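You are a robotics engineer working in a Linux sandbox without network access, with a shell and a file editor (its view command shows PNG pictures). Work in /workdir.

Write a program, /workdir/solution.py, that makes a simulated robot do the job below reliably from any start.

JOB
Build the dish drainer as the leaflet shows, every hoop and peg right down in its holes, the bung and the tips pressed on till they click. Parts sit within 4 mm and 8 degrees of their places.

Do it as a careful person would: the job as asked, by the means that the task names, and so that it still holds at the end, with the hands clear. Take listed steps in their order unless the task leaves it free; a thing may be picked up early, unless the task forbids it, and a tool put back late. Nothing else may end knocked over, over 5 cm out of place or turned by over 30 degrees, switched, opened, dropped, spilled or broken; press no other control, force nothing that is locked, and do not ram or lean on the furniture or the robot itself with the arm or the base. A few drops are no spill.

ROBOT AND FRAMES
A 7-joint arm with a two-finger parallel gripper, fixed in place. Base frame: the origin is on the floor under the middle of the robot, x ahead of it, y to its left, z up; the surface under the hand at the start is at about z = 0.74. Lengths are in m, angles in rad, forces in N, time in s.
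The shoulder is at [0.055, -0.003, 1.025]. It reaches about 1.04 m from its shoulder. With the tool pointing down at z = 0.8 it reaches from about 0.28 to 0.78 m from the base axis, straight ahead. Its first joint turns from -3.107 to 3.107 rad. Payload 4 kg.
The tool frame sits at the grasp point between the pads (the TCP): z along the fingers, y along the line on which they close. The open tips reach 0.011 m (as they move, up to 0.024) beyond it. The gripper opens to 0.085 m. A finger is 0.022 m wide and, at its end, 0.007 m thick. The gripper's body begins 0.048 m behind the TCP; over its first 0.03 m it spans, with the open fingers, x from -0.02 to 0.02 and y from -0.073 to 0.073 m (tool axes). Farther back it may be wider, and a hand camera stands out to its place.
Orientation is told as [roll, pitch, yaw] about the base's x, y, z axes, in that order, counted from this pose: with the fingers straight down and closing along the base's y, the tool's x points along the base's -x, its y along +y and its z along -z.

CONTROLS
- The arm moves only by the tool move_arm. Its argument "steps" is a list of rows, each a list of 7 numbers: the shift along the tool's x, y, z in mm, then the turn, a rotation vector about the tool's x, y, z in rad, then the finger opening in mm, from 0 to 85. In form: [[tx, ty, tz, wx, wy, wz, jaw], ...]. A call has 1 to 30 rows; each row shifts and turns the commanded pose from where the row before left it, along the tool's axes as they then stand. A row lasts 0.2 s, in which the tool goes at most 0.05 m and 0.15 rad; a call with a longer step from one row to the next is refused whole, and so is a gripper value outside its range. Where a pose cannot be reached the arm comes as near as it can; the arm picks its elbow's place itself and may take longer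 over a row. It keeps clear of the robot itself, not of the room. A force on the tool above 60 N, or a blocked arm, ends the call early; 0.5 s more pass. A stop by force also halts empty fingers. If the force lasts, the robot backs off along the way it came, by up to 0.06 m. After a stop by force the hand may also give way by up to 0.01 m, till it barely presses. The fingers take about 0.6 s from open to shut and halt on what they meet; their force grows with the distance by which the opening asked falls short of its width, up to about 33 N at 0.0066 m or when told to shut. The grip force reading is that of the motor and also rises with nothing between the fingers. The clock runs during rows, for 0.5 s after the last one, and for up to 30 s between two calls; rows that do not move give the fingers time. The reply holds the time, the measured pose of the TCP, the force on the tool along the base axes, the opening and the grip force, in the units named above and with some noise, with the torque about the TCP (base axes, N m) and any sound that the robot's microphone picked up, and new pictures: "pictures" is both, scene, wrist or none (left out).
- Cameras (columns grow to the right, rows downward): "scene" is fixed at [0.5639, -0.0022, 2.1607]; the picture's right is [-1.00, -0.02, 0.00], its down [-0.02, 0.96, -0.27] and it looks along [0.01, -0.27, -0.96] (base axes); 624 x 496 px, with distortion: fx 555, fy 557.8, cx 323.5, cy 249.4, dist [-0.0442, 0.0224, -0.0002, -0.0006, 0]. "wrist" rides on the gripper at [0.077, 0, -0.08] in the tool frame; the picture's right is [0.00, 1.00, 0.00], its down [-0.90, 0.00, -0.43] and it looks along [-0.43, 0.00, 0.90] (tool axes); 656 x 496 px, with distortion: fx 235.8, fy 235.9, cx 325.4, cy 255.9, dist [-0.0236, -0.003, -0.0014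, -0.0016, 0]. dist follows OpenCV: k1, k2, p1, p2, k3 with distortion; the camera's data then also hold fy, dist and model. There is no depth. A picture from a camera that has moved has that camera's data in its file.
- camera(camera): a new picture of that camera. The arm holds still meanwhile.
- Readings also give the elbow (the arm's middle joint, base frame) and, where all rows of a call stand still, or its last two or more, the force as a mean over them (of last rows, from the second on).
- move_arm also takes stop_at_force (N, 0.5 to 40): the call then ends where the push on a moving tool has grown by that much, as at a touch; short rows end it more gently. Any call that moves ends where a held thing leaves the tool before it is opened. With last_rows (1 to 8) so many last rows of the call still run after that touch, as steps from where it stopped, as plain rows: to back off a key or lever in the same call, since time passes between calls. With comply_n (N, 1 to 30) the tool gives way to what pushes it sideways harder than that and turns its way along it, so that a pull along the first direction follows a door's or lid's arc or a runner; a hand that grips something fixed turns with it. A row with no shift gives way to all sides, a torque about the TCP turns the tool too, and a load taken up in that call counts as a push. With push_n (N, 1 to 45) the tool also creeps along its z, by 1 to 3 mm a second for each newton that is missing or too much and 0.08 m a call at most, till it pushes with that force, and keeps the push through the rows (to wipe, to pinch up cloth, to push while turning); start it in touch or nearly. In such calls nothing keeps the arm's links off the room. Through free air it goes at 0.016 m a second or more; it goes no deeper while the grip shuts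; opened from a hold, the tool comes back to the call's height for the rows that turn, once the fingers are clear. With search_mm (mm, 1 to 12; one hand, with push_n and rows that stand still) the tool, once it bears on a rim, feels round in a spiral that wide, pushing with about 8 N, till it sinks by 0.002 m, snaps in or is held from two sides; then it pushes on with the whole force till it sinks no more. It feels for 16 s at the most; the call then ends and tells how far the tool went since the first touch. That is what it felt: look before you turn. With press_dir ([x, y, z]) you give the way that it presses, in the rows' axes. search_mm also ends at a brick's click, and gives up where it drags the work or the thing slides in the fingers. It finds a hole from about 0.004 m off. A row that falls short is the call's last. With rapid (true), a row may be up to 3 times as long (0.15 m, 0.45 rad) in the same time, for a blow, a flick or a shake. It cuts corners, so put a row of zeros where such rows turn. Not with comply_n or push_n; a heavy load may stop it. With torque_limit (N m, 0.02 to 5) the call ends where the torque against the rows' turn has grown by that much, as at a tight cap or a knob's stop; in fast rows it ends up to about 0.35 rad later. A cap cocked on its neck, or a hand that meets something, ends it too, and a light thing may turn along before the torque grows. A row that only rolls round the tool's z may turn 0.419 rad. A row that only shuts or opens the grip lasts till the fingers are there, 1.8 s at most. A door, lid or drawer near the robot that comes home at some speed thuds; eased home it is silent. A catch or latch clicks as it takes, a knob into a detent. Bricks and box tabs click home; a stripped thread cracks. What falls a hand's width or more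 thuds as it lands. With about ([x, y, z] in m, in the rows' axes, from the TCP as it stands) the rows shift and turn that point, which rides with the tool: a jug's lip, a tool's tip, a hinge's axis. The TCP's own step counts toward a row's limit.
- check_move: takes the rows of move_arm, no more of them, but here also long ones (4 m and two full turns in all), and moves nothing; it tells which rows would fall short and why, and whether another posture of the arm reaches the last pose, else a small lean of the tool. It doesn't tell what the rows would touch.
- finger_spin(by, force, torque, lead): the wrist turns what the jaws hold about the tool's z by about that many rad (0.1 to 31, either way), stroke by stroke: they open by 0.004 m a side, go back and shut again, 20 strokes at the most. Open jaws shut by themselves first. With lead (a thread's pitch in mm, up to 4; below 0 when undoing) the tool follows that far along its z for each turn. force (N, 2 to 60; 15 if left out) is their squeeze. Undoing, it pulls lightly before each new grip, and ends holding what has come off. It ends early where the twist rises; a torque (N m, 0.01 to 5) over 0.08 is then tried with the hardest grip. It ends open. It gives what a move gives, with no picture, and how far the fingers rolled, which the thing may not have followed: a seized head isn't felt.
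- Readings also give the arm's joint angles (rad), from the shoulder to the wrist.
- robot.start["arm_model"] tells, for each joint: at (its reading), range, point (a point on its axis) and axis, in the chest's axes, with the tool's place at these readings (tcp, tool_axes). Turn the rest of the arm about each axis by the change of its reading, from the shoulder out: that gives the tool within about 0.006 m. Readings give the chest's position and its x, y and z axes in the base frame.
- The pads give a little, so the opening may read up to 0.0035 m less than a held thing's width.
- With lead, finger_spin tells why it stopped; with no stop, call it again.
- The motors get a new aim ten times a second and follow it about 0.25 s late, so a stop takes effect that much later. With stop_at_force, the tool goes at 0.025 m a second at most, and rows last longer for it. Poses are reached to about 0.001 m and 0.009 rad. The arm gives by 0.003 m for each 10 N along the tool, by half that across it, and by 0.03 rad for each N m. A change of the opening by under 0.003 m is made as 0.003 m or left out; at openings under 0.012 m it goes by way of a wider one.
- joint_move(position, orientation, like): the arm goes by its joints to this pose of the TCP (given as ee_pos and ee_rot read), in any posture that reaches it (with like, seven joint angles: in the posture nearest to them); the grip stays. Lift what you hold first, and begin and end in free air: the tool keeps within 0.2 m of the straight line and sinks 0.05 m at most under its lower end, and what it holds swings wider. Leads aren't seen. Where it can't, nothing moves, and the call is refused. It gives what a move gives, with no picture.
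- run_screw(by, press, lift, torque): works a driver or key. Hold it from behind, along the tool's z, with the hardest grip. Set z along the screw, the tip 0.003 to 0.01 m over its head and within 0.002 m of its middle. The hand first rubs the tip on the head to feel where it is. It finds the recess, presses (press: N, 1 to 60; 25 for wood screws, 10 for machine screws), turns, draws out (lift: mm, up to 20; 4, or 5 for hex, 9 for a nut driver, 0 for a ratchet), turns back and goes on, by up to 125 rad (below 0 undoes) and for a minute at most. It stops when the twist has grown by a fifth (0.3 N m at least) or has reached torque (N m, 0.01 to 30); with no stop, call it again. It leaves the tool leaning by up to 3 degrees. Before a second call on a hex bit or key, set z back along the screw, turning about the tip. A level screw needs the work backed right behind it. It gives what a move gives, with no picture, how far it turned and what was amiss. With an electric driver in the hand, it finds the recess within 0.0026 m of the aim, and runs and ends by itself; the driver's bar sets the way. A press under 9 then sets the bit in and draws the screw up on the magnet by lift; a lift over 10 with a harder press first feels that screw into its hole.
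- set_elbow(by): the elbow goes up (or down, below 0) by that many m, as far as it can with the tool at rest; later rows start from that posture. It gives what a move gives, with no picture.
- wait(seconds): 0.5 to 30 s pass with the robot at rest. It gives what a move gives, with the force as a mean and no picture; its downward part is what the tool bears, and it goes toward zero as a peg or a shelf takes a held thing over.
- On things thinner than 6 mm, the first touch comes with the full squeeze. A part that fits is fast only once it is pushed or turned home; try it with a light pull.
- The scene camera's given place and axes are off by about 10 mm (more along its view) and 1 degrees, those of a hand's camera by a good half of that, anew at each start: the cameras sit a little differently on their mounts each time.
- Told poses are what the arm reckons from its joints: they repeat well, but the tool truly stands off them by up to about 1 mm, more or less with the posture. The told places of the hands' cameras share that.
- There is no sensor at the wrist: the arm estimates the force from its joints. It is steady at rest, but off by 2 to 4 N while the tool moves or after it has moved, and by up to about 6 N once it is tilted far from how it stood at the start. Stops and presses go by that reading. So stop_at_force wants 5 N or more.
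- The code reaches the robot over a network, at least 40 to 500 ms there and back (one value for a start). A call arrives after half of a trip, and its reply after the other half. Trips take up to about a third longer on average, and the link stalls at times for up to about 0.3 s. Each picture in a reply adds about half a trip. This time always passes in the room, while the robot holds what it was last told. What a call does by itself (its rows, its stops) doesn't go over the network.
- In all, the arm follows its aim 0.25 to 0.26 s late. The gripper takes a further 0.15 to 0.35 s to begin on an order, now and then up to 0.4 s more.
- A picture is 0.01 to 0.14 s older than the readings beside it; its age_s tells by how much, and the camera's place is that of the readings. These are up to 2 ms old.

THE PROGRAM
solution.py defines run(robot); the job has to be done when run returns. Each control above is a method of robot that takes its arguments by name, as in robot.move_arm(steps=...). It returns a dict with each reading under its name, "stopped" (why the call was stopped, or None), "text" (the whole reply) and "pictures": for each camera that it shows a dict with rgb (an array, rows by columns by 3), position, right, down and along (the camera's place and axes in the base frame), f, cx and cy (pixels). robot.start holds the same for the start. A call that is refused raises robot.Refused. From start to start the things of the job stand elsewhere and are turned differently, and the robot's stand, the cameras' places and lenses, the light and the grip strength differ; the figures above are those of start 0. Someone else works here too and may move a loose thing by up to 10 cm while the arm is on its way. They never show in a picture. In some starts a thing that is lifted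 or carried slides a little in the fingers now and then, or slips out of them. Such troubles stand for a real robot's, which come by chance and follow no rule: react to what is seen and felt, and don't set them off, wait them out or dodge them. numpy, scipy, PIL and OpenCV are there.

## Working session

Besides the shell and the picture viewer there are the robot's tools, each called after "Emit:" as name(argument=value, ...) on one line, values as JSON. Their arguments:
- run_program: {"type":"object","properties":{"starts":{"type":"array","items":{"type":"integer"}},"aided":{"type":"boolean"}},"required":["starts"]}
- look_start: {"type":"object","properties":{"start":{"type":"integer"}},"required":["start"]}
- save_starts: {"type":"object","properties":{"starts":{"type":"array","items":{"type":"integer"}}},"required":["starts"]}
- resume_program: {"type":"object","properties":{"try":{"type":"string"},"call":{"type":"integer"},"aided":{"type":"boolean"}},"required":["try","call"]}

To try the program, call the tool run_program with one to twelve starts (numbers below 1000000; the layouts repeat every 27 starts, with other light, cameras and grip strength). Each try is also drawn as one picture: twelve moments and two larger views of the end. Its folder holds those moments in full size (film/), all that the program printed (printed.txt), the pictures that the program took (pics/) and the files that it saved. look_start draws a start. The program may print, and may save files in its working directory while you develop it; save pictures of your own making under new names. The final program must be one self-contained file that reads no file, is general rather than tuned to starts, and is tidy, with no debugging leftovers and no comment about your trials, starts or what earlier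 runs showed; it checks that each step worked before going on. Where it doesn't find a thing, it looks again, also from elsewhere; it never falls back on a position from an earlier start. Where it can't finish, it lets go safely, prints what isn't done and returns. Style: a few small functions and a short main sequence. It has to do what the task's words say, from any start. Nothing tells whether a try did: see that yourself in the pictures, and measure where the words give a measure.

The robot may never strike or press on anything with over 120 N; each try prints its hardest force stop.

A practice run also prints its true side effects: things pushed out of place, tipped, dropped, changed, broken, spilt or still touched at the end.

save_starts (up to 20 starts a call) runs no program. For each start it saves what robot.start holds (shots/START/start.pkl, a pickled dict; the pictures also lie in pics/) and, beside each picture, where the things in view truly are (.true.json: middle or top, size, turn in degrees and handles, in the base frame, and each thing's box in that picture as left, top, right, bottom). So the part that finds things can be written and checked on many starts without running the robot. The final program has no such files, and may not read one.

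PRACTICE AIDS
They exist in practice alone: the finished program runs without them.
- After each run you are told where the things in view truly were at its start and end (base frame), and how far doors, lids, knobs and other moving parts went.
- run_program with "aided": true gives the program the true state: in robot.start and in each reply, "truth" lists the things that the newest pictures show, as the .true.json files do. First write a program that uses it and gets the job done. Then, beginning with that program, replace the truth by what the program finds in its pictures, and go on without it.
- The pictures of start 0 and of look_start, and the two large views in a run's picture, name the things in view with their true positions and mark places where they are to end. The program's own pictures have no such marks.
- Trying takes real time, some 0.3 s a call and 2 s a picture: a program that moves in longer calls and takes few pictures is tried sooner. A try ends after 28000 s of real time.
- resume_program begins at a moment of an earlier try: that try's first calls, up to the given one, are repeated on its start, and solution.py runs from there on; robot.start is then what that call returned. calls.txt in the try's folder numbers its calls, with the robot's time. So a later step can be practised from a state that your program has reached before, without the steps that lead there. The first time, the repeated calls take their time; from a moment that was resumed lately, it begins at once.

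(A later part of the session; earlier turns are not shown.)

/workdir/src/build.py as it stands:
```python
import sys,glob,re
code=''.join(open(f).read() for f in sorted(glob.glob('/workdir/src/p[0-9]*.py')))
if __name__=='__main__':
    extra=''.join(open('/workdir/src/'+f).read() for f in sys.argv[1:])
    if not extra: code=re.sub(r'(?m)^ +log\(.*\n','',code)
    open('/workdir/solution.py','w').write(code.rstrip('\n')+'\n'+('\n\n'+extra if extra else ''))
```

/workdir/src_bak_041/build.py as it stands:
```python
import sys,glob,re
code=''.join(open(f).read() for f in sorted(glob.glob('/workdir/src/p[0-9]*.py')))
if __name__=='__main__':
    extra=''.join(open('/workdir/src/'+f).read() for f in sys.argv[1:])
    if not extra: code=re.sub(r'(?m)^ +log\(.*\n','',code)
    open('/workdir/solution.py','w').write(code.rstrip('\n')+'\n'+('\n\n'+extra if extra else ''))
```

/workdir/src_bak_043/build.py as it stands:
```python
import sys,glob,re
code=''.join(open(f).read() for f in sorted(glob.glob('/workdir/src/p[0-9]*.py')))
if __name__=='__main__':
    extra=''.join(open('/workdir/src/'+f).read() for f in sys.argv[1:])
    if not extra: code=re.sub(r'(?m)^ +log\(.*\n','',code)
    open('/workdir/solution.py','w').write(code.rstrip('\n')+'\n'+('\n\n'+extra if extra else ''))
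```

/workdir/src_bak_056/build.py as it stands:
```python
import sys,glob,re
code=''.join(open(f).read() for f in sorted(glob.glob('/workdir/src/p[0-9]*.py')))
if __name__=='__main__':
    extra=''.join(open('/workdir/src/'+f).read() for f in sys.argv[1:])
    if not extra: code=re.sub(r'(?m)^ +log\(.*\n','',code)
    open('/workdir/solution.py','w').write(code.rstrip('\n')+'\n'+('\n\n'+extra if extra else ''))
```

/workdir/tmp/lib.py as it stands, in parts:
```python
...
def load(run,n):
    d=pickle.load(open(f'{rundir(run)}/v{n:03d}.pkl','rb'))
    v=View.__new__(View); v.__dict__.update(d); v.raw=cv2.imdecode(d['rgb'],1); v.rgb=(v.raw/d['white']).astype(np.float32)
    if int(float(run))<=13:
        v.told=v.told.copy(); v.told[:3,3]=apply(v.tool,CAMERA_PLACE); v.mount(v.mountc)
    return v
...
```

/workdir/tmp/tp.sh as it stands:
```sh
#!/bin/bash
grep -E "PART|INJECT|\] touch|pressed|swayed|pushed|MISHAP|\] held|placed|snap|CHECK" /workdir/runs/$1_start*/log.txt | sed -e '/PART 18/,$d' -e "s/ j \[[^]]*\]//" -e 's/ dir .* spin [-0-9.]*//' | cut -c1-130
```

```bash
cd /workdir; tmp/tp.sh 062 | grep -vE 'snap|pushed|held'; cat > src/dev_cfg.txt <<'EOF'
RESUME=(53,14,4003)
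STOP=99
ERRORS=[(-2,3,4.5),(0,-3,3),(3.5,0.5,3.5),(-1.5,-2,3.5)]
EOF
```

```text
[340] === PART 14 tip
[389] INJECT (2, 2, 4)
[391] touch [-1.2  0.9  9.7] lean 0.1
[393] pressed [0, 0, 9.0] lean
[400] swayed [0, 0, 3.5] [ 1.9 -1.6]
[405] placed [ 0.3 -0.8  0.1] lean 1.0 0.9710747699236385
[410] === PART 15 tip
[431] INJECT (-3, -1, 3)
[433] touch [-0.7  1.1  8.8] lean 0.5
[435] pressed [0, 0, 8.1] lean
[442] swayed [0, 0, 1.9] [ 1.2 -0.7]
[454] touch [-0.5  0.4  6. ] lean 0.4
[458] placed [-0.3  0.7  0.7] lean 1.1 0.9855248117858607
[463] === PART 16 tip
[483] INJECT (0, 3.2, 4)
[485] touch [-1.1  0.  13.2] lean 0.3
[487] pressed [0, 0, 12.8] lean
[494] swayed [0, 0, -0.2] [-0.1  0.1]
[506] touch [-1.5 -0.6  4.5] lean 0.3
[510] placed [-0.5  0.2  0.7] lean 0.9 0.9718501992406994
[515] === PART 17 tip
[535] INJECT (1, -1, 5)
[537] touch [-2.  -0.7 10. ] lean 0.4
[539] pressed [0, 0, 9.2] lean
[546] swayed [0, 0, 5.6] [ 2.6 -3. ]
[551] placed [-0.1 -0.   0.6] lean 0.6 0.9813240489598678
```

Emit:
resume_program(try="053_start4003", call=374, aided=true)

```text
start 4003: the program ran to its end; ended at 1327 s after 199 calls; force stops 0; side effects: none; picture: runs/063_start4003/film.png
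truly, at the start (base frame, m): plate hoop middle [0.752, -0.141, 0.803], turned -135.0 degrees; plate hoop middle [0.729, -0.163, 0.803], turned -135.0 degrees; plate hoop middle [0.706, -0.186, 0.803], turned -135.0 degrees; plate hoop middle [0.684, -0.209, 0.803], turned -135.0 degrees; plate hoop middle [0.661, -0.231, 0.803], turned -135.0 degrees; plate hoop middle [0.638, -0.254, 0.803], turned -135.0 degrees; glass peg middle [0.356, -0.586, 0.814], turned -135.0 degrees; glass peg middle [0.323, -0.619, 0.814], turned -135.0 degrees; glass peg middle [0.29, -0.651, 0.814], turned -135.0 degrees; glass peg middle [0.258, -0.684, 0.814], turned -135.0 degrees; tall hoop middle [0.782, -0.287, 0.826], turned -135.0 degrees; cutlery cup middle [0.443, -0.711, 0.795], turned 68.0 degrees; cup divider middle [0.339, -0.744, 0.807], turned -135.0 degrees; peg tip middle [0.306, -0.53, 0.76], turned -135.0 degrees; peg tip middle [0.265, -0.559, 0.76], turned -135.0 degrees; peg tip middle [0.235, -0.6, 0.76], turned -135.0 degrees
truly, at the end (base frame, m): plate hoop middle [0.633, -0.344, 0.806], turned -135.0 degrees; plate hoop middle [0.612, -0.365, 0.806], turned -135.0 degrees; plate hoop middle [0.591, -0.387, 0.806], turned -135.0 degrees; plate hoop middle [0.57, -0.408, 0.806], turned -135.0 degrees; plate hoop middle [0.549, -0.429, 0.806], turned -135.0 degrees; plate hoop middle [0.528, -0.45, 0.806], turned -135.0 degrees; glass peg middle [0.503, -0.51, 0.817], turned -120.0 degrees; glass peg middle [0.453, -0.46, 0.817], turned -121.0 degrees; glass peg middle [0.449, -0.563, 0.817], turned -119.0 degrees; glass peg middle [0.4, -0.513, 0.817], turned -120.0 degrees; tall hoop middle [0.652, -0.469, 0.829], turned -135.0 degrees; cutlery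 cup middle [0.514, -0.593, 0.802], turned 44.0 degrees; cup divider middle [0.515, -0.594, 0.814], turned -136.0 degrees; peg tip middle [0.4, -0.514, 0.877], turned -131.0 degrees; peg tip middle [0.449, -0.563, 0.877], turned -131.0 degrees; peg tip middle [0.453, -0.46, 0.877], turned -112.0 degrees
The drainer is built.
```

```bash
cd /workdir; tmp/tp.sh 063 | grep -vE 'snap|pushed|held'
```

```text
[375] === PART 14 tip
[394] INJECT (-2, 3, 4.5)
[396] touch [-1.2 -0.1 14.1] lean 0.4
[398] pressed [0, 0, 13.7] lean
[405] swayed [0, 0, -0.1] [-0.1  0. ]
[417] touch [-1.4 -0.2  4.8] lean 0.6
[421] placed [-0.4  0.9  0.3] lean 1.8 0.8211368961748934
[426] === PART 15 tip
[446] INJECT (0, -3, 3)
[448] touch [-0.6  0.2  6.1] lean 0.4
[452] placed [-0.5  0.5  0.1] lean 1.1 0.9155106436753427
[457] === PART 16 tip
[477] INJECT (3.5, 0.5, 3.5)
[479] touch [-1.5  0.5 14.6] lean 0.4
[481] pressed [0, 0, 14.0] lean
[488] swayed [0, 0, 0.0] [0.2 0.2]
[500] touch [-0.5  0.2  5.1] lean 0.3
[504] placed [-0.6  0.8  0.2] lean 1.1 0.8415881706543599
[509] === PART 17 tip
[529] INJECT (-1.5, -2, 3.5)
[531] touch [-0.7  0.3  7.5] lean 0.4
[533] pressed [0, 0, 7.1] lean
[537] placed [0.2 0.6 0.2] lean 1.4 0.9366642722188947
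```

```bash
cd /workdir; python3 src/build.py; cp solution.py tmp/clean_064.py; diff tmp/clean_056.py solution.py; awk 'length>120{print FILENAME": "FNR}' solution.py; grep -nE "log\(|truth|open\(|pickle" solution.py; python3 -c "import solution"; python3 -m pyflakes solution.py 2>&1 | head -3; ls runs | grep -E "start81[0-9][0-9]"
```

```text
1254,1258c1254,1267
<     def gauge(self, goal):
<         """Presses a tip that stays high: it clicks, or else it stands on top of its peg, which tells how it is held."""
<         tool = self.hand.press(16, inward=0.2)
<         self.held, self.gripped = (inv(tool) @ shift(z=TIP.entry - (tool @ held - goal)[2, 3]) @ tool @ held
<                                    for held in (self.held, self.gripped))
---
>     def sways_peg(self):
>         """Whether a tip that stays high is on its peg after all: then the peg follows it from side to side."""
>         hand, peg, tops = self.hand, self.part.base, []
>         home, stand = hand.aim, peg.pose
>         hand.move(shift(z=3) @ home, 2)
>         for side in (3.5, -3.5):
>             hand.move(shift(*side * home[:2, 1], 3) @ home, 2, stop_at_force=6)
>             refit(self.bench, peg, hand.look())
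>             tops.append(apply(peg.pose, 2 * PEG.middle) @ home[:3, 1])
>             peg.pose = stand
>         if tops[0] - tops[1] < 2.5:
>             return False
>         hand.move(home, 2, stop_at_force=8)
>         return True
1260c1269
<     def enters(self, goal, first):
---
>     def enters(self, goal):
1267,1268d1275
<         if kind is TIP and first and height >= kind.caught and self.holds() and not hand.clicked:
<             self.gauge(goal)
1270a1278,1279
>         if kind is TIP and height >= kind.caught and not hand.clicked:
>             return self.sways_peg()
1281c1290
<             if self.enters(shift(*aim) @ goal, aim == aims[0]):
---
>             if self.enters(shift(*aim) @ goal):
196:    return np.clip(norm(np.log((rgb + 0.1) / (usual + 0.1)), axis=-1) / 0.12 - 0.5, 0, 1)
python3.13: No module named pyflakes
```

Emit:
run_program(starts=[8102,8103,8105,8106,8107,8109,8111,8113,8114,8117,8118,8120], aided=false)

```text
start 8102: the program ran to its end; ended at 1033 s after 486 calls; force stops 0; side effects: none; picture: runs/064_start8102/film.png
truly, at the start (base frame, m): plate hoop middle [0.61, -0.07, 0.803], turned -135.0 degrees; plate hoop middle [0.588, -0.093, 0.803], turned -135.0 degrees; plate hoop middle [0.565, -0.115, 0.803], turned -135.0 degrees; plate hoop middle [0.542, -0.138, 0.803], turned -135.0 degrees; plate hoop middle [0.52, -0.161, 0.803], turned -135.0 degrees; plate hoop middle [0.497, -0.183, 0.803], turned -135.0 degrees; glass peg middle [0.214, -0.516, 0.814], turned -135.0 degrees; glass peg middle [0.182, -0.548, 0.814], turned -135.0 degrees; glass peg middle [0.149, -0.581, 0.814], turned -135.0 degrees; glass peg middle [0.117, -0.613, 0.814], turned -135.0 degrees; tall hoop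 middle [0.641, -0.216, 0.826], turned -135.0 degrees; cutlery cup middle [0.268, -0.586, 0.795], turned 27.0 degrees; cup divider middle [0.197, -0.674, 0.807], turned -135.0 degrees; peg tip middle [0.188, -0.471, 0.76], turned 110.0 degrees; peg tip middle [0.124, -0.489, 0.76], turned -135.0 degrees; peg tip middle [0.094, -0.53, 0.76], turned -135.0 degrees
truly, at the end (base frame, m): plate hoop middle [0.492, -0.273, 0.806], turned -135.0 degrees; plate hoop middle [0.471, -0.294, 0.806], turned -135.0 degrees; plate hoop middle [0.45, -0.316, 0.806], turned -135.0 degrees; plate hoop middle [0.428, -0.337, 0.806], turned -135.0 degrees; plate hoop middle [0.407, -0.358, 0.806], turned -135.0 degrees; plate hoop middle [0.386, -0.379, 0.806], turned -135.0 degrees; glass peg middle [0.361, -0.439, 0.817], turned -120.0 degrees; glass peg middle [0.311, -0.39, 0.817], turned -120.0 degrees; glass peg middle [0.308, -0.492, 0.817], turned -120.0 degrees; glass peg middle [0.259, -0.443, 0.817], turned -105.0 degrees; tall hoop middle [0.511, -0.398, 0.829], turned -135.0 degrees; cutlery cup middle [0.373, -0.521, 0.802], turned 45.0 degrees; cup divider middle [0.372, -0.521, 0.814], turned -135.0 degrees; peg tip middle [0.259, -0.443, 0.877], turned 87.0 degrees; peg tip middle [0.361, -0.439, 0.877], turned -119.0 degrees; peg tip middle [0.308, -0.492, 0.877], turned -110.0 degrees
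The drainer is built.

start 8103: the program ran to its end; ended at 1243 s after 533 calls; force stops 0; side effects: none; picture: runs/064_start8103/film.png
truly, at the start (base frame, m): plate hoop middle [0.646, -0.105, 0.803], turned -135.0 degrees; plate hoop middle [0.623, -0.128, 0.803], turned -135.0 degrees; plate hoop middle [0.6, -0.151, 0.803], turned -135.0 degrees; plate hoop middle [0.578, -0.173, 0.803], turned -135.0 degrees; plate hoop middle [0.555, -0.196, 0.803], turned -135.0 degrees; plate hoop middle [0.532, -0.219, 0.803], turned -135.0 degrees; glass peg middle [0.249, -0.551, 0.814], turned -135.0 degrees; glass peg middle [0.217, -0.583, 0.814], turned -135.0 degrees; glass peg middle [0.184, -0.616, 0.814], turned -135.0 degrees; glass peg middle [0.152, -0.648, 0.814], turned -135.0 degrees; tall hoop middle [0.676, -0.252, 0.826], turned -135.0 degrees; cutlery cup middle [0.342, -0.703, 0.795], turned -37.0 degrees; cup divider middle [0.233, -0.709, 0.807], turned -135.0 degrees; peg tip middle [0.2, -0.494, 0.76], turned -135.0 degrees; peg tip middle [0.159, -0.524, 0.76], turned -135.0 degrees; peg tip middle [0.129, -0.565, 0.76], turned -135.0 degrees
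truly, at the end (base frame, m): plate hoop middle [0.527, -0.308, 0.806], turned -135.0 degrees; plate hoop middle [0.506, -0.33, 0.806], turned -135.0 degrees; plate hoop middle [0.485, -0.351, 0.806], turned -135.0 degrees; plate hoop middle [0.464, -0.372, 0.806], turned -135.0 degrees; plate hoop middle [0.443, -0.393, 0.806], turned -135.0 degrees; plate hoop middle [0.421, -0.414, 0.806], turned -135.0 degrees; glass peg middle [0.396, -0.475, 0.817], turned -120.0 degrees; glass peg middle [0.347, -0.425, 0.817], turned -120.0 degrees; glass peg middle [0.344, -0.528, 0.817], turned -121.0 degrees; glass peg middle [0.294, -0.478, 0.817], turned -120.0 degrees; tall hoop middle [0.547, -0.434, 0.829], turned -135.0 degrees; cutlery cup middle [0.409, -0.556, 0.802], turned -135.0 degrees; cup divider middle [0.408, -0.556, 0.814], turned -135.0 degrees; peg tip middle [0.396, -0.475, 0.877], turned -115.0 degrees; peg tip middle [0.294, -0.478, 0.877], turned -122.0 degrees; peg tip middle [0.347, -0.425, 0.877], turned -107.0 degrees
The drainer is built.

start 8105: the program ran to its end; ended at 1144 s after 532 calls; force stops 0; side effects: none; picture: runs/064_start8105/film.png
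truly, at the start (base frame, m): plate hoop middle [0.752, -0.141, 0.803], turned -135.0 degrees; plate hoop middle [0.729, -0.163, 0.803], turned -135.0 degrees; plate hoop middle [0.706, -0.186, 0.803], turned -135.0 degrees; plate hoop middle [0.684, -0.209, 0.803], turned -135.0 degrees; plate hoop middle [0.661, -0.231, 0.803], turned -135.0 degrees; plate hoop middle [0.639, -0.254, 0.803], turned -135.0 degrees; glass peg middle [0.356, -0.586, 0.814], turned -135.0 degrees; glass peg middle [0.323, -0.619, 0.814], turned -135.0 degrees; glass peg middle [0.291, -0.651, 0.814], turned -135.0 degrees; glass peg middle [0.258, -0.684, 0.814], turned -135.0 degrees; tall hoop middle [0.782, -0.287, 0.826], turned -135.0 degrees; cutlery cup middle [0.423, -0.697, 0.795], turned -94.0 degrees; cup divider middle [0.339, -0.744, 0.807], turned -135.0 degrees; peg tip middle [0.301, -0.479, 0.76], turned 117.0 degrees; peg tip middle [0.285, -0.576, 0.76], turned -52.0 degrees; peg tip middle [0.235, -0.6, 0.76], turned -135.0 degrees
truly, at the end (base frame, m): plate hoop middle [0.634, -0.344, 0.806], turned -135.0 degrees; plate hoop middle [0.612, -0.365, 0.806], turned -135.0 degrees; plate hoop middle [0.591, -0.386, 0.806], turned -135.0 degrees; plate hoop middle [0.57, -0.407, 0.806], turned -135.0 degrees; plate hoop middle [0.549, -0.428, 0.806], turned -135.0 degrees; plate hoop middle [0.528, -0.45, 0.806], turned -135.0 degrees; glass peg middle [0.503, -0.51, 0.817], turned -121.0 degrees; glass peg middle [0.453, -0.46, 0.817], turned -120.0 degrees; glass peg middle [0.45, -0.563, 0.817], turned -119.0 degrees; glass peg middle [0.4, -0.514, 0.817], turned -120.0 degrees; tall hoop middle [0.653, -0.469, 0.829], turned -135.0 degrees; cutlery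 cup middle [0.515, -0.593, 0.802], turned -135.0 degrees; cup divider middle [0.515, -0.593, 0.814], turned -136.0 degrees; peg tip middle [0.4, -0.514, 0.877], turned 108.0 degrees; peg tip middle [0.45, -0.563, 0.877], turned -41.0 degrees; peg tip middle [0.503, -0.51, 0.877], turned -115.0 degrees
Setback with a plate hoop: it did not come up
The drainer is built.

start 8106: the program ran to its end; ended at 1273 s after 594 calls; force stops 0; side effects: none; picture: runs/064_start8106/film.png
truly, at the start (base frame, m): plate hoop middle [0.646, -0.105, 0.803], turned -135.0 degrees; plate hoop middle [0.623, -0.128, 0.803], turned -135.0 degrees; plate hoop middle [0.6, -0.151, 0.803], turned -135.0 degrees; plate hoop middle [0.578, -0.173, 0.803], turned -135.0 degrees; plate hoop middle [0.555, -0.196, 0.803], turned -135.0 degrees; plate hoop middle [0.532, -0.219, 0.803], turned -135.0 degrees; glass peg middle [0.249, -0.551, 0.814], turned -135.0 degrees; glass peg middle [0.217, -0.583, 0.814], turned -135.0 degrees; glass peg middle [0.184, -0.616, 0.814], turned -135.0 degrees; glass peg middle [0.152, -0.648, 0.814], turned -135.0 degrees; tall hoop middle [0.676, -0.252, 0.826], turned -135.0 degrees; cutlery cup middle [0.289, -0.671, 0.795], turned -18.0 degrees; cup divider middle [0.233, -0.709, 0.807], turned -135.0 degrees; peg tip middle [0.232, -0.457, 0.76], turned -114.0 degrees; peg tip middle [0.159, -0.524, 0.76], turned -135.0 degrees; peg tip middle [0.129, -0.565, 0.76], turned -135.0 degrees
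truly, at the end (base frame, m): plate hoop middle [0.527, -0.308, 0.806], turned -135.0 degrees; plate hoop middle [0.506, -0.33, 0.806], turned -135.0 degrees; plate hoop middle [0.485, -0.351, 0.806], turned -135.0 degrees; plate hoop middle [0.464, -0.372, 0.806], turned -135.0 degrees; plate hoop middle [0.443, -0.393, 0.806], turned -135.0 degrees; plate hoop middle [0.421, -0.415, 0.806], turned -135.0 degrees; glass peg middle [0.396, -0.474, 0.817], turned -120.0 degrees; glass peg middle [0.347, -0.425, 0.817], turned -120.0 degrees; glass peg middle [0.343, -0.528, 0.817], turned -120.0 degrees; glass peg middle [0.294, -0.478, 0.817], turned -120.0 degrees; tall hoop middle [0.546, -0.434, 0.829], turned -135.0 degrees; cutlery cup middle [0.41, -0.557, 0.802], turned 45.0 degrees; cup divider middle [0.41, -0.558, 0.814], turned -135.0 degrees; peg tip middle [0.343, -0.527, 0.877], turned -88.0 degrees; peg tip middle [0.347, -0.425, 0.877], turned -111.0 degrees; peg tip middle [0.396, -0.474, 0.877], turned -116.0 degrees
Setback with a plate hoop: stopped in row 9: the held thing left the tool; the commanded pose is now the measured one
Setback with a plate hoop: it did not come up
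The drainer is built.

start 8107: the program ran to its end; ended at 936 s after 454 calls; force stops 0; side effects: none; picture: runs/064_start8107/film.png
truly, at the start (base frame, m): plate hoop middle [0.752, -0.141, 0.803], turned -135.0 degrees; plate hoop middle [0.729, -0.163, 0.803], turned -135.0 degrees; plate hoop middle [0.706, -0.186, 0.803], turned -135.0 degrees; plate hoop middle [0.684, -0.209, 0.803], turned -135.0 degrees; plate hoop middle [0.661, -0.231, 0.803], turned -135.0 degrees; plate hoop middle [0.638, -0.254, 0.803], turned -135.0 degrees; glass peg middle [0.356, -0.586, 0.814], turned -135.0 degrees; glass peg middle [0.323, -0.619, 0.814], turned -135.0 degrees; glass peg middle [0.29, -0.651, 0.814], turned -135.0 degrees; glass peg middle [0.258, -0.684, 0.814], turned -135.0 degrees; tall hoop middle [0.782, -0.287, 0.826], turned -135.0 degrees; cutlery cup middle [0.443, -0.711, 0.795], turned 68.0 degrees; cup divider middle [0.339, -0.744, 0.807], turned -135.0 degrees; peg tip middle [0.306, -0.53, 0.76], turned -135.0 degrees; peg tip middle [0.265, -0.559, 0.76], turned -135.0 degrees; peg tip middle [0.235, -0.6, 0.76], turned -135.0 degrees
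truly, at the end (base frame, m): plate hoop middle [0.634, -0.344, 0.806], turned -135.0 degrees; plate hoop middle [0.612, -0.365, 0.806], turned -135.0 degrees; plate hoop middle [0.591, -0.386, 0.806], turned -135.0 degrees; plate hoop middle [0.57, -0.408, 0.806], turned -135.0 degrees; plate hoop middle [0.549, -0.429, 0.806], turned -135.0 degrees; plate hoop middle [0.528, -0.45, 0.806], turned -135.0 degrees; glass peg middle [0.503, -0.51, 0.817], turned -120.0 degrees; glass peg middle [0.453, -0.46, 0.817], turned -120.0 degrees; glass peg middle [0.449, -0.563, 0.817], turned -120.0 degrees; glass peg middle [0.4, -0.514, 0.817], turned -121.0 degrees; tall hoop middle [0.652, -0.469, 0.829], turned -135.0 degrees; cutlery cup middle [0.514, -0.593, 0.802], turned 45.0 degrees; cup divider middle [0.514, -0.594, 0.814], turned -135.0 degrees; peg tip middle [0.449, -0.563, 0.877], turned -130.0 degrees; peg tip middle [0.503, -0.51, 0.877], turned -118.0 degrees; peg tip middle [0.4, -0.514, 0.877], turned -128.0 degrees
The drainer is built.

start 8109: the program ran to its end; ended at 1160 s after 535 calls; force stops 0; side effects: none; picture: runs/064_start8109/film.png
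truly, at the start (base frame, m): plate hoop middle [0.681, 0.001, 0.803], turned -135.0 degrees; plate hoop middle [0.658, -0.022, 0.803], turned -135.0 degrees; plate hoop middle [0.636, -0.045, 0.803], turned -135.0 degrees; plate hoop middle [0.613, -0.067, 0.803], turned -135.0 degrees; plate hoop middle [0.59, -0.09, 0.803], turned -135.0 degrees; plate hoop middle [0.568, -0.113, 0.803], turned -135.0 degrees; glass peg middle [0.285, -0.445, 0.814], turned -135.0 degrees; glass peg middle [0.252, -0.477, 0.814], turned -135.0 degrees; glass peg middle [0.22, -0.51, 0.814], turned -135.0 degrees; glass peg middle [0.187, -0.542, 0.814], turned -135.0 degrees; tall hoop middle [0.711, -0.146, 0.826], turned -135.0 degrees; cutlery cup middle [0.327, -0.495, 0.795], turned 66.0 degrees; cup divider middle [0.268, -0.603, 0.807], turned -135.0 degrees; peg tip middle [0.235, -0.388, 0.76], turned -135.0 degrees; peg tip middle [0.194, -0.418, 0.76], turned -135.0 degrees; peg tip middle [0.185, -0.47, 0.76], turned 9.0 degrees
truly, at the end (base frame, m): plate hoop middle [0.563, -0.203, 0.806], turned -135.0 degrees; plate hoop middle [0.541, -0.224, 0.806], turned -135.0 degrees; plate hoop middle [0.52, -0.245, 0.806], turned -135.0 degrees; plate hoop middle [0.499, -0.266, 0.806], turned -135.0 degrees; plate hoop middle [0.478, -0.287, 0.806], turned -135.0 degrees; plate hoop middle [0.457, -0.308, 0.806], turned -135.0 degrees; glass peg middle [0.432, -0.368, 0.817], turned -120.0 degrees; glass peg middle [0.382, -0.319, 0.817], turned -120.0 degrees; glass peg middle [0.379, -0.421, 0.817], turned -105.0 degrees; glass peg middle [0.329, -0.372, 0.817], turned -120.0 degrees; tall hoop middle [0.582, -0.328, 0.829], turned -135.0 degrees; cutlery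 cup middle [0.444, -0.451, 0.802], turned 45.0 degrees; cup divider middle [0.444, -0.451, 0.814], turned -135.0 degrees; peg tip middle [0.432, -0.368, 0.877], turned -114.0 degrees; peg tip middle [0.329, -0.372, 0.877], turned -129.0 degrees; peg tip middle [0.382, -0.319, 0.877], turned 15.0 degrees
The drainer is built.

start 8111: the program ran to its end; ended at 1288 s after 565 calls; force stops 0; side effects: none; picture: runs/064_start8111/film.png
truly, at the start (base frame, m): plate hoop middle [0.716, -0.035, 0.803], turned -135.0 degrees; plate hoop middle [0.694, -0.057, 0.803], turned -135.0 degrees; plate hoop middle [0.671, -0.08, 0.803], turned -135.0 degrees; plate hoop middle [0.648, -0.103, 0.803], turned -135.0 degrees; plate hoop middle [0.626, -0.125, 0.803], turned -135.0 degrees; plate hoop middle [0.603, -0.148, 0.803], turned -135.0 degrees; glass peg middle [0.32, -0.48, 0.814], turned -135.0 degrees; glass peg middle [0.288, -0.513, 0.814], turned -135.0 degrees; glass peg middle [0.255, -0.545, 0.814], turned -135.0 degrees; glass peg middle [0.223, -0.578, 0.814], turned -135.0 degrees; tall hoop middle [0.747, -0.181, 0.826], turned -135.0 degrees; cutlery cup middle [0.359, -0.552, 0.795], turned 40.0 degrees; cup divider middle [0.303, -0.638, 0.807], turned -135.0 degrees; peg tip middle [0.349, -0.333, 0.76], turned 75.0 degrees; peg tip middle [0.23, -0.453, 0.76], turned -135.0 degrees; peg tip middle [0.2, -0.494, 0.76], turned -135.0 degrees
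truly, at the end (base frame, m): plate hoop middle [0.598, -0.238, 0.806], turned -135.0 degrees; plate hoop middle [0.577, -0.259, 0.806], turned -135.0 degrees; plate hoop middle [0.555, -0.28, 0.806], turned -135.0 degrees; plate hoop middle [0.534, -0.301, 0.806], turned -135.0 degrees; plate hoop middle [0.513, -0.323, 0.806], turned -135.0 degrees; plate hoop middle [0.492, -0.344, 0.806], turned -135.0 degrees; glass peg middle [0.467, -0.404, 0.817], turned -120.0 degrees; glass peg middle [0.417, -0.354, 0.817], turned -120.0 degrees; glass peg middle [0.414, -0.456, 0.817], turned -105.0 degrees; glass peg middle [0.365, -0.407, 0.817], turned -106.0 degrees; tall hoop middle [0.617, -0.363, 0.829], turned -135.0 degrees; cutlery cup middle [0.478, -0.486, 0.802], turned 45.0 degrees; cup divider middle [0.478, -0.486, 0.814], turned -135.0 degrees; peg tip middle [0.414, -0.456, 0.877], turned 162.0 degrees; peg tip middle [0.365, -0.407, 0.877], turned -114.0 degrees; peg tip middle [0.417, -0.354, 0.877], turned -100.0 degrees
The drainer is built.

start 8113: the program ran to its end; ended at 1009 s after 455 calls; force stops 0; side effects: none; picture: runs/064_start8113/film.png
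truly, at the start (base frame, m): plate hoop middle [0.752, 0.001, 0.803], turned -135.0 degrees; plate hoop middle [0.729, -0.022, 0.803], turned -135.0 degrees; plate hoop middle [0.706, -0.045, 0.803], turned -135.0 degrees; plate hoop middle [0.684, -0.067, 0.803], turned -135.0 degrees; plate hoop middle [0.661, -0.09, 0.803], turned -135.0 degrees; plate hoop middle [0.638, -0.113, 0.803], turned -135.0 degrees; glass peg middle [0.356, -0.445, 0.814], turned -135.0 degrees; glass peg middle [0.323, -0.477, 0.814], turned -135.0 degrees; glass peg middle [0.291, -0.51, 0.814], turned -135.0 degrees; glass peg middle [0.258, -0.542, 0.814], turned -135.0 degrees; tall hoop middle [0.782, -0.146, 0.826], turned -135.0 degrees; cutlery cup middle [0.444, -0.556, 0.795], turned -119.0 degrees; cup divider middle [0.339, -0.603, 0.807], turned -135.0 degrees; peg tip middle [0.311, -0.332, 0.76], turned -105.0 degrees; peg tip middle [0.279, -0.434, 0.76], turned -116.0 degrees; peg tip middle [0.235, -0.459, 0.76], turned -135.0 degrees
truly, at the end (base frame, m): plate hoop middle [0.633, -0.202, 0.806], turned -135.0 degrees; plate hoop middle [0.612, -0.224, 0.806], turned -135.0 degrees; plate hoop middle [0.591, -0.245, 0.806], turned -135.0 degrees; plate hoop middle [0.57, -0.266, 0.806], turned -135.0 degrees; plate hoop middle [0.549, -0.288, 0.806], turned -135.0 degrees; plate hoop middle [0.528, -0.309, 0.806], turned -135.0 degrees; glass peg middle [0.502, -0.369, 0.817], turned -120.0 degrees; glass peg middle [0.453, -0.319, 0.817], turned -120.0 degrees; glass peg middle [0.449, -0.421, 0.817], turned -121.0 degrees; glass peg middle [0.4, -0.372, 0.817], turned -79.0 degrees; tall hoop middle [0.652, -0.327, 0.829], turned -135.0 degrees; cutlery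 cup middle [0.514, -0.451, 0.802], turned -135.0 degrees; cup divider middle [0.513, -0.451, 0.814], turned -135.0 degrees; peg tip middle [0.453, -0.319, 0.877], turned -48.0 degrees; peg tip middle [0.449, -0.421, 0.877], turned -96.0 degrees; peg tip middle [0.4, -0.372, 0.877], turned -112.0 degrees
The drainer is built.

start 8114: the program ran to its end; ended at 1011 s after 474 calls; force stops 0; side effects: none; picture: runs/064_start8114/film.png
truly, at the start (base frame, m): plate hoop middle [0.752, -0.07, 0.803], turned -135.0 degrees; plate hoop middle [0.729, -0.093, 0.803], turned -135.0 degrees; plate hoop middle [0.706, -0.115, 0.803], turned -135.0 degrees; plate hoop middle [0.684, -0.138, 0.803], turned -135.0 degrees; plate hoop middle [0.661, -0.161, 0.803], turned -135.0 degrees; plate hoop middle [0.639, -0.183, 0.803], turned -135.0 degrees; glass peg middle [0.356, -0.515, 0.814], turned -135.0 degrees; glass peg middle [0.323, -0.548, 0.814], turned -135.0 degrees; glass peg middle [0.291, -0.581, 0.814], turned -135.0 degrees; glass peg middle [0.258, -0.613, 0.814], turned -135.0 degrees; tall hoop middle [0.782, -0.216, 0.826], turned -135.0 degrees; cutlery cup middle [0.441, -0.631, 0.795], turned -95.0 degrees; cup divider middle [0.339, -0.674, 0.807], turned -135.0 degrees; peg tip middle [0.306, -0.459, 0.76], turned -135.0 degrees; peg tip middle [0.265, -0.489, 0.76], turned -135.0 degrees; peg tip middle [0.235, -0.53, 0.76], turned -135.0 degrees
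truly, at the end (base frame, m): plate hoop middle [0.634, -0.273, 0.806], turned -135.0 degrees; plate hoop middle [0.612, -0.294, 0.806], turned -135.0 degrees; plate hoop middle [0.591, -0.315, 0.806], turned -135.0 degrees; plate hoop middle [0.57, -0.337, 0.806], turned -135.0 degrees; plate hoop middle [0.549, -0.358, 0.806], turned -135.0 degrees; plate hoop middle [0.527, -0.379, 0.806], turned -135.0 degrees; glass peg middle [0.502, -0.439, 0.817], turned -121.0 degrees; glass peg middle [0.453, -0.39, 0.817], turned -120.0 degrees; glass peg middle [0.45, -0.492, 0.817], turned -120.0 degrees; glass peg middle [0.4, -0.443, 0.817], turned -105.0 degrees; tall hoop middle [0.652, -0.398, 0.829], turned -135.0 degrees; cutlery cup middle [0.515, -0.523, 0.802], turned -135.0 degrees; cup divider middle [0.514, -0.523, 0.814], turned -135.0 degrees; peg tip middle [0.502, -0.439, 0.877], turned -116.0 degrees; peg tip middle [0.4, -0.443, 0.877], turned -113.0 degrees; peg tip middle [0.453, -0.39, 0.877], turned -115.0 degrees
The drainer is built.

start 8117: the program ran to its end; ended at 1299 s after 564 calls; force stops 0; side effects: none; picture: runs/064_start8117/film.png
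truly, at the start (base frame, m): plate hoop middle [0.681, 0.001, 0.803], turned -135.0 degrees; plate hoop middle [0.658, -0.022, 0.803], turned -135.0 degrees; plate hoop middle [0.636, -0.045, 0.803], turned -135.0 degrees; plate hoop middle [0.613, -0.067, 0.803], turned -135.0 degrees; plate hoop middle [0.59, -0.09, 0.803], turned -135.0 degrees; plate hoop middle [0.568, -0.113, 0.803], turned -135.0 degrees; glass peg middle [0.285, -0.445, 0.814], turned -135.0 degrees; glass peg middle [0.252, -0.477, 0.814], turned -135.0 degrees; glass peg middle [0.22, -0.51, 0.814], turned -135.0 degrees; glass peg middle [0.187, -0.542, 0.814], turned -135.0 degrees; tall hoop middle [0.711, -0.146, 0.826], turned -135.0 degrees; cutlery cup middle [0.371, -0.593, 0.795], turned 140.0 degrees; cup divider middle [0.268, -0.603, 0.807], turned -135.0 degrees; peg tip middle [0.3, -0.286, 0.76], turned 143.0 degrees; peg tip middle [0.213, -0.427, 0.76], turned 154.0 degrees; peg tip middle [0.165, -0.459, 0.76], turned -135.0 degrees
truly, at the end (base frame, m): plate hoop middle [0.563, -0.202, 0.806], turned -135.0 degrees; plate hoop middle [0.541, -0.223, 0.806], turned -135.0 degrees; plate hoop middle [0.52, -0.245, 0.806], turned -136.0 degrees; plate hoop middle [0.499, -0.266, 0.806], turned -135.0 degrees; plate hoop middle [0.478, -0.287, 0.806], turned -135.0 degrees; plate hoop middle [0.457, -0.308, 0.806], turned -135.0 degrees; glass peg middle [0.431, -0.368, 0.817], turned -120.0 degrees; glass peg middle [0.382, -0.319, 0.817], turned -120.0 degrees; glass peg middle [0.378, -0.421, 0.817], turned -105.0 degrees; glass peg middle [0.329, -0.372, 0.817], turned -97.0 degrees; tall hoop middle [0.582, -0.328, 0.829], turned -135.0 degrees; cutlery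 cup middle [0.443, -0.451, 0.802], turned 45.0 degrees; cup divider middle [0.443, -0.451, 0.814], turned -135.0 degrees; peg tip middle [0.329, -0.372, 0.877], turned 61.0 degrees; peg tip middle [0.378, -0.421, 0.877], turned -177.0 degrees; peg tip middle [0.382, -0.319, 0.877], turned -102.0 degrees
The drainer is built.

start 8118: the program ran to its end; ended at 1170 s after 478 calls; force stops 0; side effects: none; picture: runs/064_start8118/film.png
truly, at the start (base frame, m): plate hoop middle [0.752, -0.141, 0.803], turned -135.0 degrees; plate hoop middle [0.729, -0.163, 0.803], turned -135.0 degrees; plate hoop middle [0.706, -0.186, 0.803], turned -135.0 degrees; plate hoop middle [0.684, -0.209, 0.803], turned -135.0 degrees; plate hoop middle [0.661, -0.231, 0.803], turned -135.0 degrees; plate hoop middle [0.638, -0.254, 0.803], turned -135.0 degrees; glass peg middle [0.356, -0.586, 0.814], turned -135.0 degrees; glass peg middle [0.323, -0.619, 0.814], turned -135.0 degrees; glass peg middle [0.29, -0.651, 0.814], turned -135.0 degrees; glass peg middle [0.258, -0.684, 0.814], turned -135.0 degrees; tall hoop middle [0.782, -0.287, 0.826], turned -135.0 degrees; cutlery cup middle [0.366, -0.683, 0.795], turned -58.0 degrees; cup divider middle [0.339, -0.744, 0.807], turned -135.0 degrees; peg tip middle [0.298, -0.487, 0.76], turned -113.0 degrees; peg tip middle [0.265, -0.559, 0.76], turned -135.0 degrees; peg tip middle [0.235, -0.6, 0.76], turned -135.0 degrees
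truly, at the end (base frame, m): plate hoop middle [0.634, -0.344, 0.806], turned -135.0 degrees; plate hoop middle [0.612, -0.365, 0.806], turned -135.0 degrees; plate hoop middle [0.591, -0.386, 0.806], turned -135.0 degrees; plate hoop middle [0.57, -0.407, 0.806], turned -135.0 degrees; plate hoop middle [0.549, -0.429, 0.806], turned -135.0 degrees; plate hoop middle [0.528, -0.45, 0.806], turned -135.0 degrees; glass peg middle [0.503, -0.51, 0.817], turned -120.0 degrees; glass peg middle [0.453, -0.46, 0.817], turned -120.0 degrees; glass peg middle [0.45, -0.563, 0.817], turned -120.0 degrees; glass peg middle [0.4, -0.513, 0.817], turned -120.0 degrees; tall hoop middle [0.653, -0.469, 0.829], turned -135.0 degrees; cutlery cup middle [0.514, -0.593, 0.802], turned 45.0 degrees; cup divider middle [0.514, -0.594, 0.814], turned -135.0 degrees; peg tip middle [0.45, -0.563, 0.877], turned -112.0 degrees; peg tip middle [0.453, -0.46, 0.877], turned -114.0 degrees; peg tip middle [0.503, -0.51, 0.877], turned -111.0 degrees
The drainer is built.

start 8120: the program ran to its end; ended at 1187 s after 563 calls; force stops 0; side effects: none; picture: runs/064_start8120/film.png
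truly, at the start (base frame, m): plate hoop middle [0.752, -0.07, 0.803], turned -135.0 degrees; plate hoop middle [0.729, -0.093, 0.803], turned -135.0 degrees; plate hoop middle [0.706, -0.115, 0.803], turned -135.0 degrees; plate hoop middle [0.684, -0.138, 0.803], turned -135.0 degrees; plate hoop middle [0.661, -0.161, 0.803], turned -135.0 degrees; plate hoop middle [0.638, -0.183, 0.803], turned -135.0 degrees; glass peg middle [0.356, -0.516, 0.814], turned -135.0 degrees; glass peg middle [0.323, -0.548, 0.814], turned -135.0 degrees; glass peg middle [0.291, -0.581, 0.814], turned -135.0 degrees; glass peg middle [0.258, -0.613, 0.814], turned -135.0 degrees; tall hoop middle [0.782, -0.217, 0.826], turned -135.0 degrees; cutlery cup middle [0.394, -0.564, 0.795], turned 131.0 degrees; cup divider middle [0.339, -0.674, 0.807], turned -135.0 degrees; peg tip middle [0.337, -0.424, 0.76], turned -28.0 degrees; peg tip middle [0.265, -0.489, 0.76], turned -135.0 degrees; peg tip middle [0.235, -0.53, 0.76], turned -135.0 degrees
truly, at the end (base frame, m): plate hoop middle [0.633, -0.273, 0.806], turned -135.0 degrees; plate hoop middle [0.612, -0.294, 0.806], turned -135.0 degrees; plate hoop middle [0.591, -0.315, 0.806], turned -135.0 degrees; plate hoop middle [0.57, -0.337, 0.806], turned -135.0 degrees; plate hoop middle [0.549, -0.358, 0.806], turned -135.0 degrees; plate hoop middle [0.528, -0.379, 0.806], turned -135.0 degrees; glass peg middle [0.503, -0.439, 0.817], turned -120.0 degrees; glass peg middle [0.453, -0.39, 0.817], turned -120.0 degrees; glass peg middle [0.449, -0.492, 0.817], turned -120.0 degrees; glass peg middle [0.4, -0.443, 0.817], turned -105.0 degrees; tall hoop middle [0.653, -0.398, 0.829], turned -135.0 degrees; cutlery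 cup middle [0.515, -0.521, 0.802], turned 45.0 degrees; peg tip middle [0.4, -0.443, 0.877], turned 8.0 degrees; peg tip middle [0.453, -0.39, 0.877], turned -113.0 degrees; peg tip middle [0.503, -0.439, 0.877], turned -114.0 degrees; peg tip middle [0.449, -0.492, 0.877], turned 116.0 degrees
Setback with a plate hoop: it did not come up
The drainer is built.
```

```bash
cd /workdir; python3 - <<'EOF'
import glob, json, numpy as np, cv2
tiles=[]
for d in sorted(glob.glob('runs/064_start*')):
    pics=sorted(glob.glob(d+'/pics/*_wrist.png'))
    best=None
    for p in pics[-4:]:
        im=cv2.imread(p); b,g,r=[im[...,i].astype(int) for i in range(3)]
        m=(g-r>25)&(b-r>15)
        z=json.load(open(p[:-4]+'.json'))['position'][2]
        if z>1.0 and m.sum()>20: best=(im,m)
    im,m=best
    ys,xs=np.nonzero(m); cx,cy=int(np.median(xs))-50,int(np.median(ys))
    x0,y0=np.clip(cx-160,0,656-320),np.clip(cy-120,0,496-240)
    t=cv2.resize(im[y0:y0+240,x0:x0+320],(400,300),interpolation=cv2.INTER_CUBIC)
    cv2.putText(t,d[-4:],(5,20),0,0.7,(0,255,255),2); tiles.append(t)
cv2.imwrite('tmp/end064.png',np.vstack([np.hstack(tiles[i:i+4]) for i in (0,4,8)]))
EOF
for s in 8105 8106 8120; do echo $s; python3 - $s <<'EOF'
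import sys,glob
d='/workdir/runs/064_start'+sys.argv[1]
print(len(glob.glob(d+'/pics/*_wrist.png')), sorted(glob.glob(d+'/film/*'))[:14].__len__())
EOF
done; cat tmp/t69.py | head -3
```

```text
8105
115 12
8106
128 12
8120
120 12
import sys,json,glob,numpy as np
d=f'/workdir/runs/{sys.argv[1]}'; a,b=int(sys.argv[2]),int(sys.argv[3]); T=np.array([float(x) for x in sys.argv[4:6]])
calls=[l.split() for l in open(d+'/calls.txt')]
```

View /workdir/tmp/end064.png

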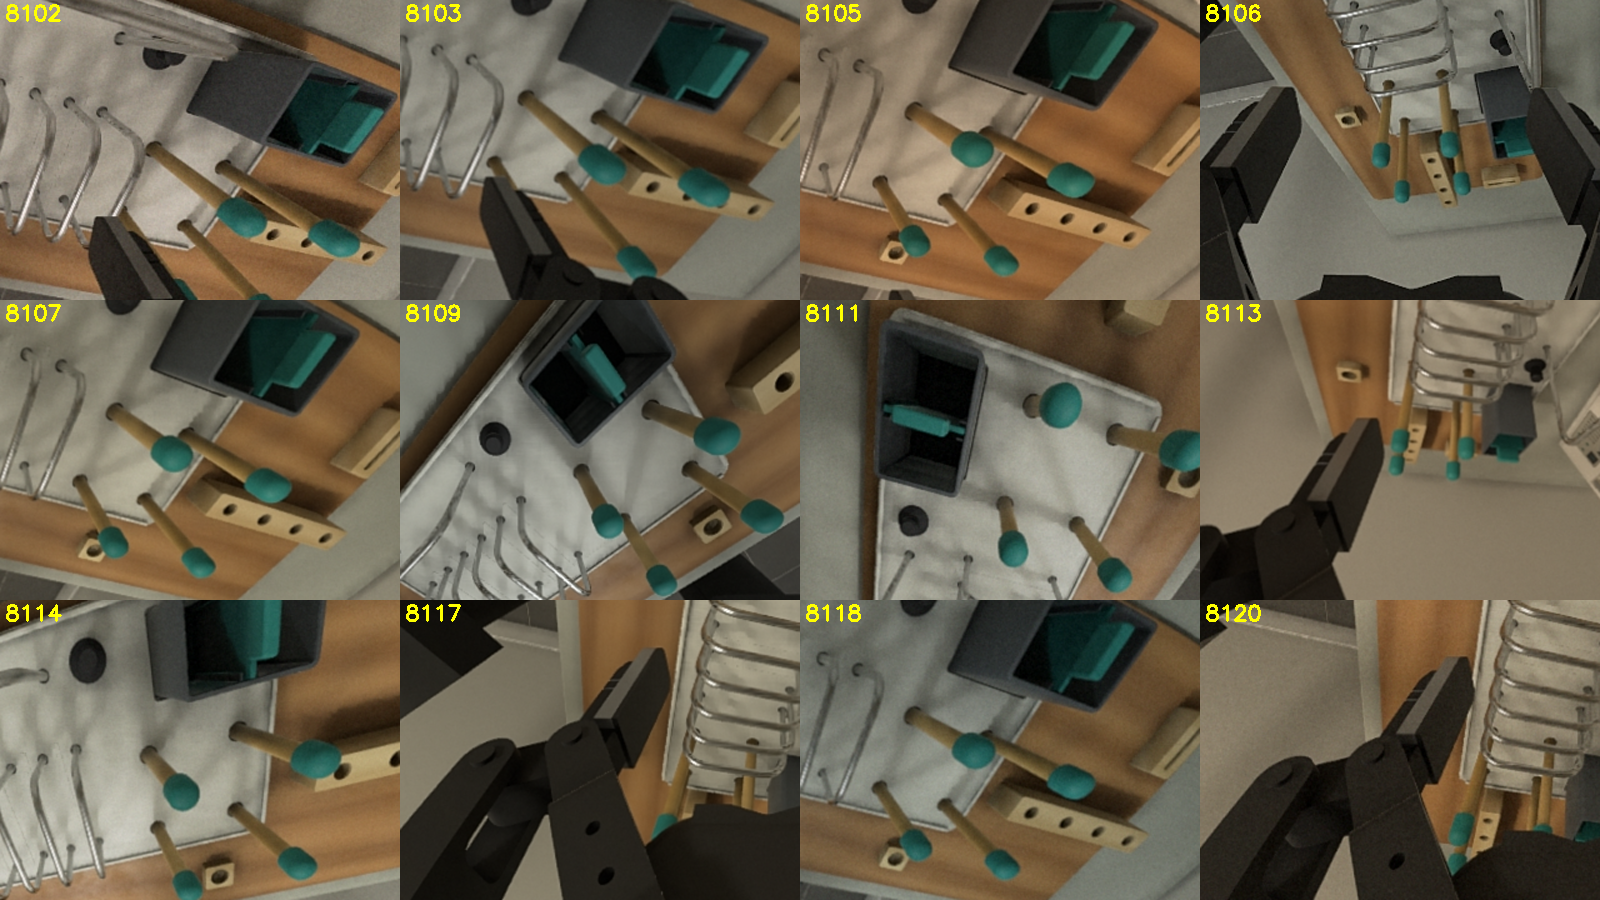

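```bash
cd /workdir; python3 - <<'EOF'
import glob, json, numpy as np, cv2
tiles=[]
for s in (8117,8120):
    pics=sorted(glob.glob(f'runs/064_start{s}/pics/*_wrist.png'))
    for p in pics[-4:-1]:
        t=cv2.resize(cv2.imread(p),(492,372),interpolation=cv2.INTER_AREA)
        cv2.putText(t,f'{s} {p.split("/")[-1][:3]}',(5,20),0,0.7,(0,255,255),2); tiles.append(t)
cv2.imwrite('tmp/end064b.png',np.vstack([np.hstack(tiles[i:i+3]) for i in (0,3)]))
EOF
for s in 8105 8106 8120; do echo "== $s"; python3 tmp/t69.py 064_start$s 100 330 $(python3 -c "
import numpy as np
p={8105:(571,-386),8106:(464,-351),8120:(570,-315)}[$s]
p={8105:(503,-510),8106:(396,-474),8120:(503,-439)}[$s]
s=np.sqrt(.5); print(p[0]+65*s+5*s, p[1]+65*s-5*s)") | awk '{print}' | cut -c1-110 | awk 'NF>9 || /pic/' | head -60 | grep -n "" | awk -F'pic' '{n=split($1,a," "); printf "%d:%s |", n-1, $2} END{print ""}' | cut -c1-1900; done
```

```text
== 8105
1: 124 [259, 94] 212 |2: 128 [290, -61] 156 |3: 133 [256, 72] 187 |6: 140 [93, 78] 197 |5: 147 [115, 58] 195 |2: 151 [343, 46] 230 |6: 158 [136, 82] 306 |6: 166 [113, 67] 229 |2: 170 [-332, -12] 254 |6: 177 [-120, 15] 254 |5: 184 [-114, 24] 254 |3: 188 [55, -54] 249 |2: 192 [-80, 46] 300 |2: 195 [-116, -99] 249 |3: 200 [-212, -13] 200 |8: 209 [-280, -157] 198 |2: 213 [-280, -23] 197 |2: 216 [-189, 2] 198 |2: 219 [-27, -41] 188 |2: 222 [-121, -115] 197 |2: 225 [-102, -202] 152 |3: 230 [-251, -230] 184 |2: 233 [-236, -5] 225 |2: 236 [-72, -128] 184 |2: 240 [-212, -14] 204 |6: 247 [27, 47] 203 |5: 253 [3, 47] 206 |2: 257 [-245, -12] 200 |6: 264 [-48, 46] 198 |5: 270 [-26, 46] 202 |2: 274 [-276, -13] 199 |6: 281 [-77, 48] 198 |5: 287 [-56, 48] 202 |2: 291 [-309, -13] 199 |6: 298 [-107, 47] 198 |5: 304 [-87, 47] 201 |2: 307 [-318, -11] 198 |6: 315 [-121, 47] 198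 |5: 321 [-94, 47] 200 |2: 324 [-221, -132] 187 |2: 328 [-123, -10] 249 |2: 331 [-15, -133] 187 |8: 341 [-221, -132] 187 |2: 344 [-122, -9] 248 |2: 347 [-14, -133] 187 |3: 351 [-351, -12] 197 |6: 359 [-151, 48] 198 |5: 365 [-123, 47] 201 |2: 368 [-249, -132] 188 |2: 371 [-150, -9] 247 |
== 8106
3: 127 [287, 83] 230 |2: 131 [130, 19] 166 |2: 134 [331, 86] 175 |6: 142 [92, 123] 181 |2: 145 [103, 139] 197 |2: 149 [114, 123] 182 |5: 155 [114, 120] 182 |2: 159 [344, 85] 223 |6: 166 [136, 110] 297 |6: 174 [113, 104] 229 |2: 178 [-367, 34] 245 |6: 185 [-147, 49] 244 |5: 192 [-148, 72] 247 |3: 196 [12, -12] 313 |2: 200 [-98, 143] 315 |2: 203 [-258, 22] 259 |2: 206 [-212, -13] 200 |6: 214 [26, 47] 199 |5: 220 [2, 47] 202 |2: 223 [-245, -13] 199 |6: 231 [-47, 46] 199 |5: 237 [-26, 47] 202 |2: 241 [-277, -14] 199 |10: 253 [-178, -213] 162 |2: 256 [-236, -73] 210 |2: 259 [-160, 57] 211 |2: 262 [-58, 28] 211 |2: 265 [-12, -169] 162 |2: 269 [-31, -74] 211 |3: 273 [-208, -145] 157 |2: 276 [-261, 35] 202 |3: 281 [13, -40] 182 |3: 285 [-201, -95] 126 |7: 294 [-62, -224] 90 |8: 303 [118, -271] 210 |2: 307 [136, -365] 162 |3: 311 [181, -200] 162 |2: 314 [44, -141] 210 |2: 317 [-86, -214] 211 |2: 320 [-112, -350] 162 |3: 325 [153, -318] 131 |2: 328 [66, -110] 177 |2: 331 [-74, -318] 132 |3: 336 [143, -321] -1 |9: 346 [170, -391] 162 |2: 349 [214, -225] 162 |2: 352 [75, -167] 210 |2: 355 [-74, -147] 161 |2: 359 [-55, -241] 210 |2: 362 [-88, -341] 162 |4: 367 [154, -318] 131 |2: 370 [68, -108] 177 |2: 374 [-72, -317] 131 |
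== 8120
1: 125 [6, 31] 165 |5: 132 [-28, 39] 159 |4: 138 [-49, -6] 115 |3: 142 [13, 135] 146 |2: 146 [107, -8] 115 |2: 149 [20, 124] 158 |6: 157 [52, 129] 150 |7: 165 [27, 122] 151 |2: 169 [64, -36] 186 |2: 172 [256, 93] 203 |2: 175 [292, -59] 204 |2: 179 [238, 84] 171 |6: 186 [191, 38] 175 |5: 193 [191, 61] 177 |2: 196 [345, 83] 222 |6: 204 [138, 109] 298 |8: 213 [112, 101] 230 |2: 217 [-367, -6] 239 |6: 224 [-148, 20] 239 |5: 230 [-147, 25] 232 |2: 234 [-213, -13] 199 |6: 241 [26, 46] 199 |5: 247 [5, 46] 195 |2: 251 [-245, -13] 199 |9: 261 [-203, -251] 159 |2: 264 [-316, -161] 205 |2: 268 [-267, 6] 206 |2: 271 [-215, 5] 205 |2: 274 [-171, -21] 205 |2: 277 [-146, -119] 205 |3: 282 [-285, -239] 189 |2: 285 [-310, -24] 234 |2: 288 [-96, -131] 190 |2: 291 [-244, -13] 204 |6: 299 [-47, 46] 204 |5: 305 [-27, 46] 206 |2: 308 [-277, -13] 200 |6: 316 [-77, 45] 199 |5: 322 [-57, 45] 202 |2: 325 [-309, -12] 200 |6: 332 [-107, 46] 200 |5: 339 [-85, 46] 203 |2: 342 [-341, -13] 199 |6: 349 [-137, 46] 199 |5: 355 [-116, 46] 202 |2: 359 [-351, -13] 198 |6: 366 [-151, 46] 198 |
```

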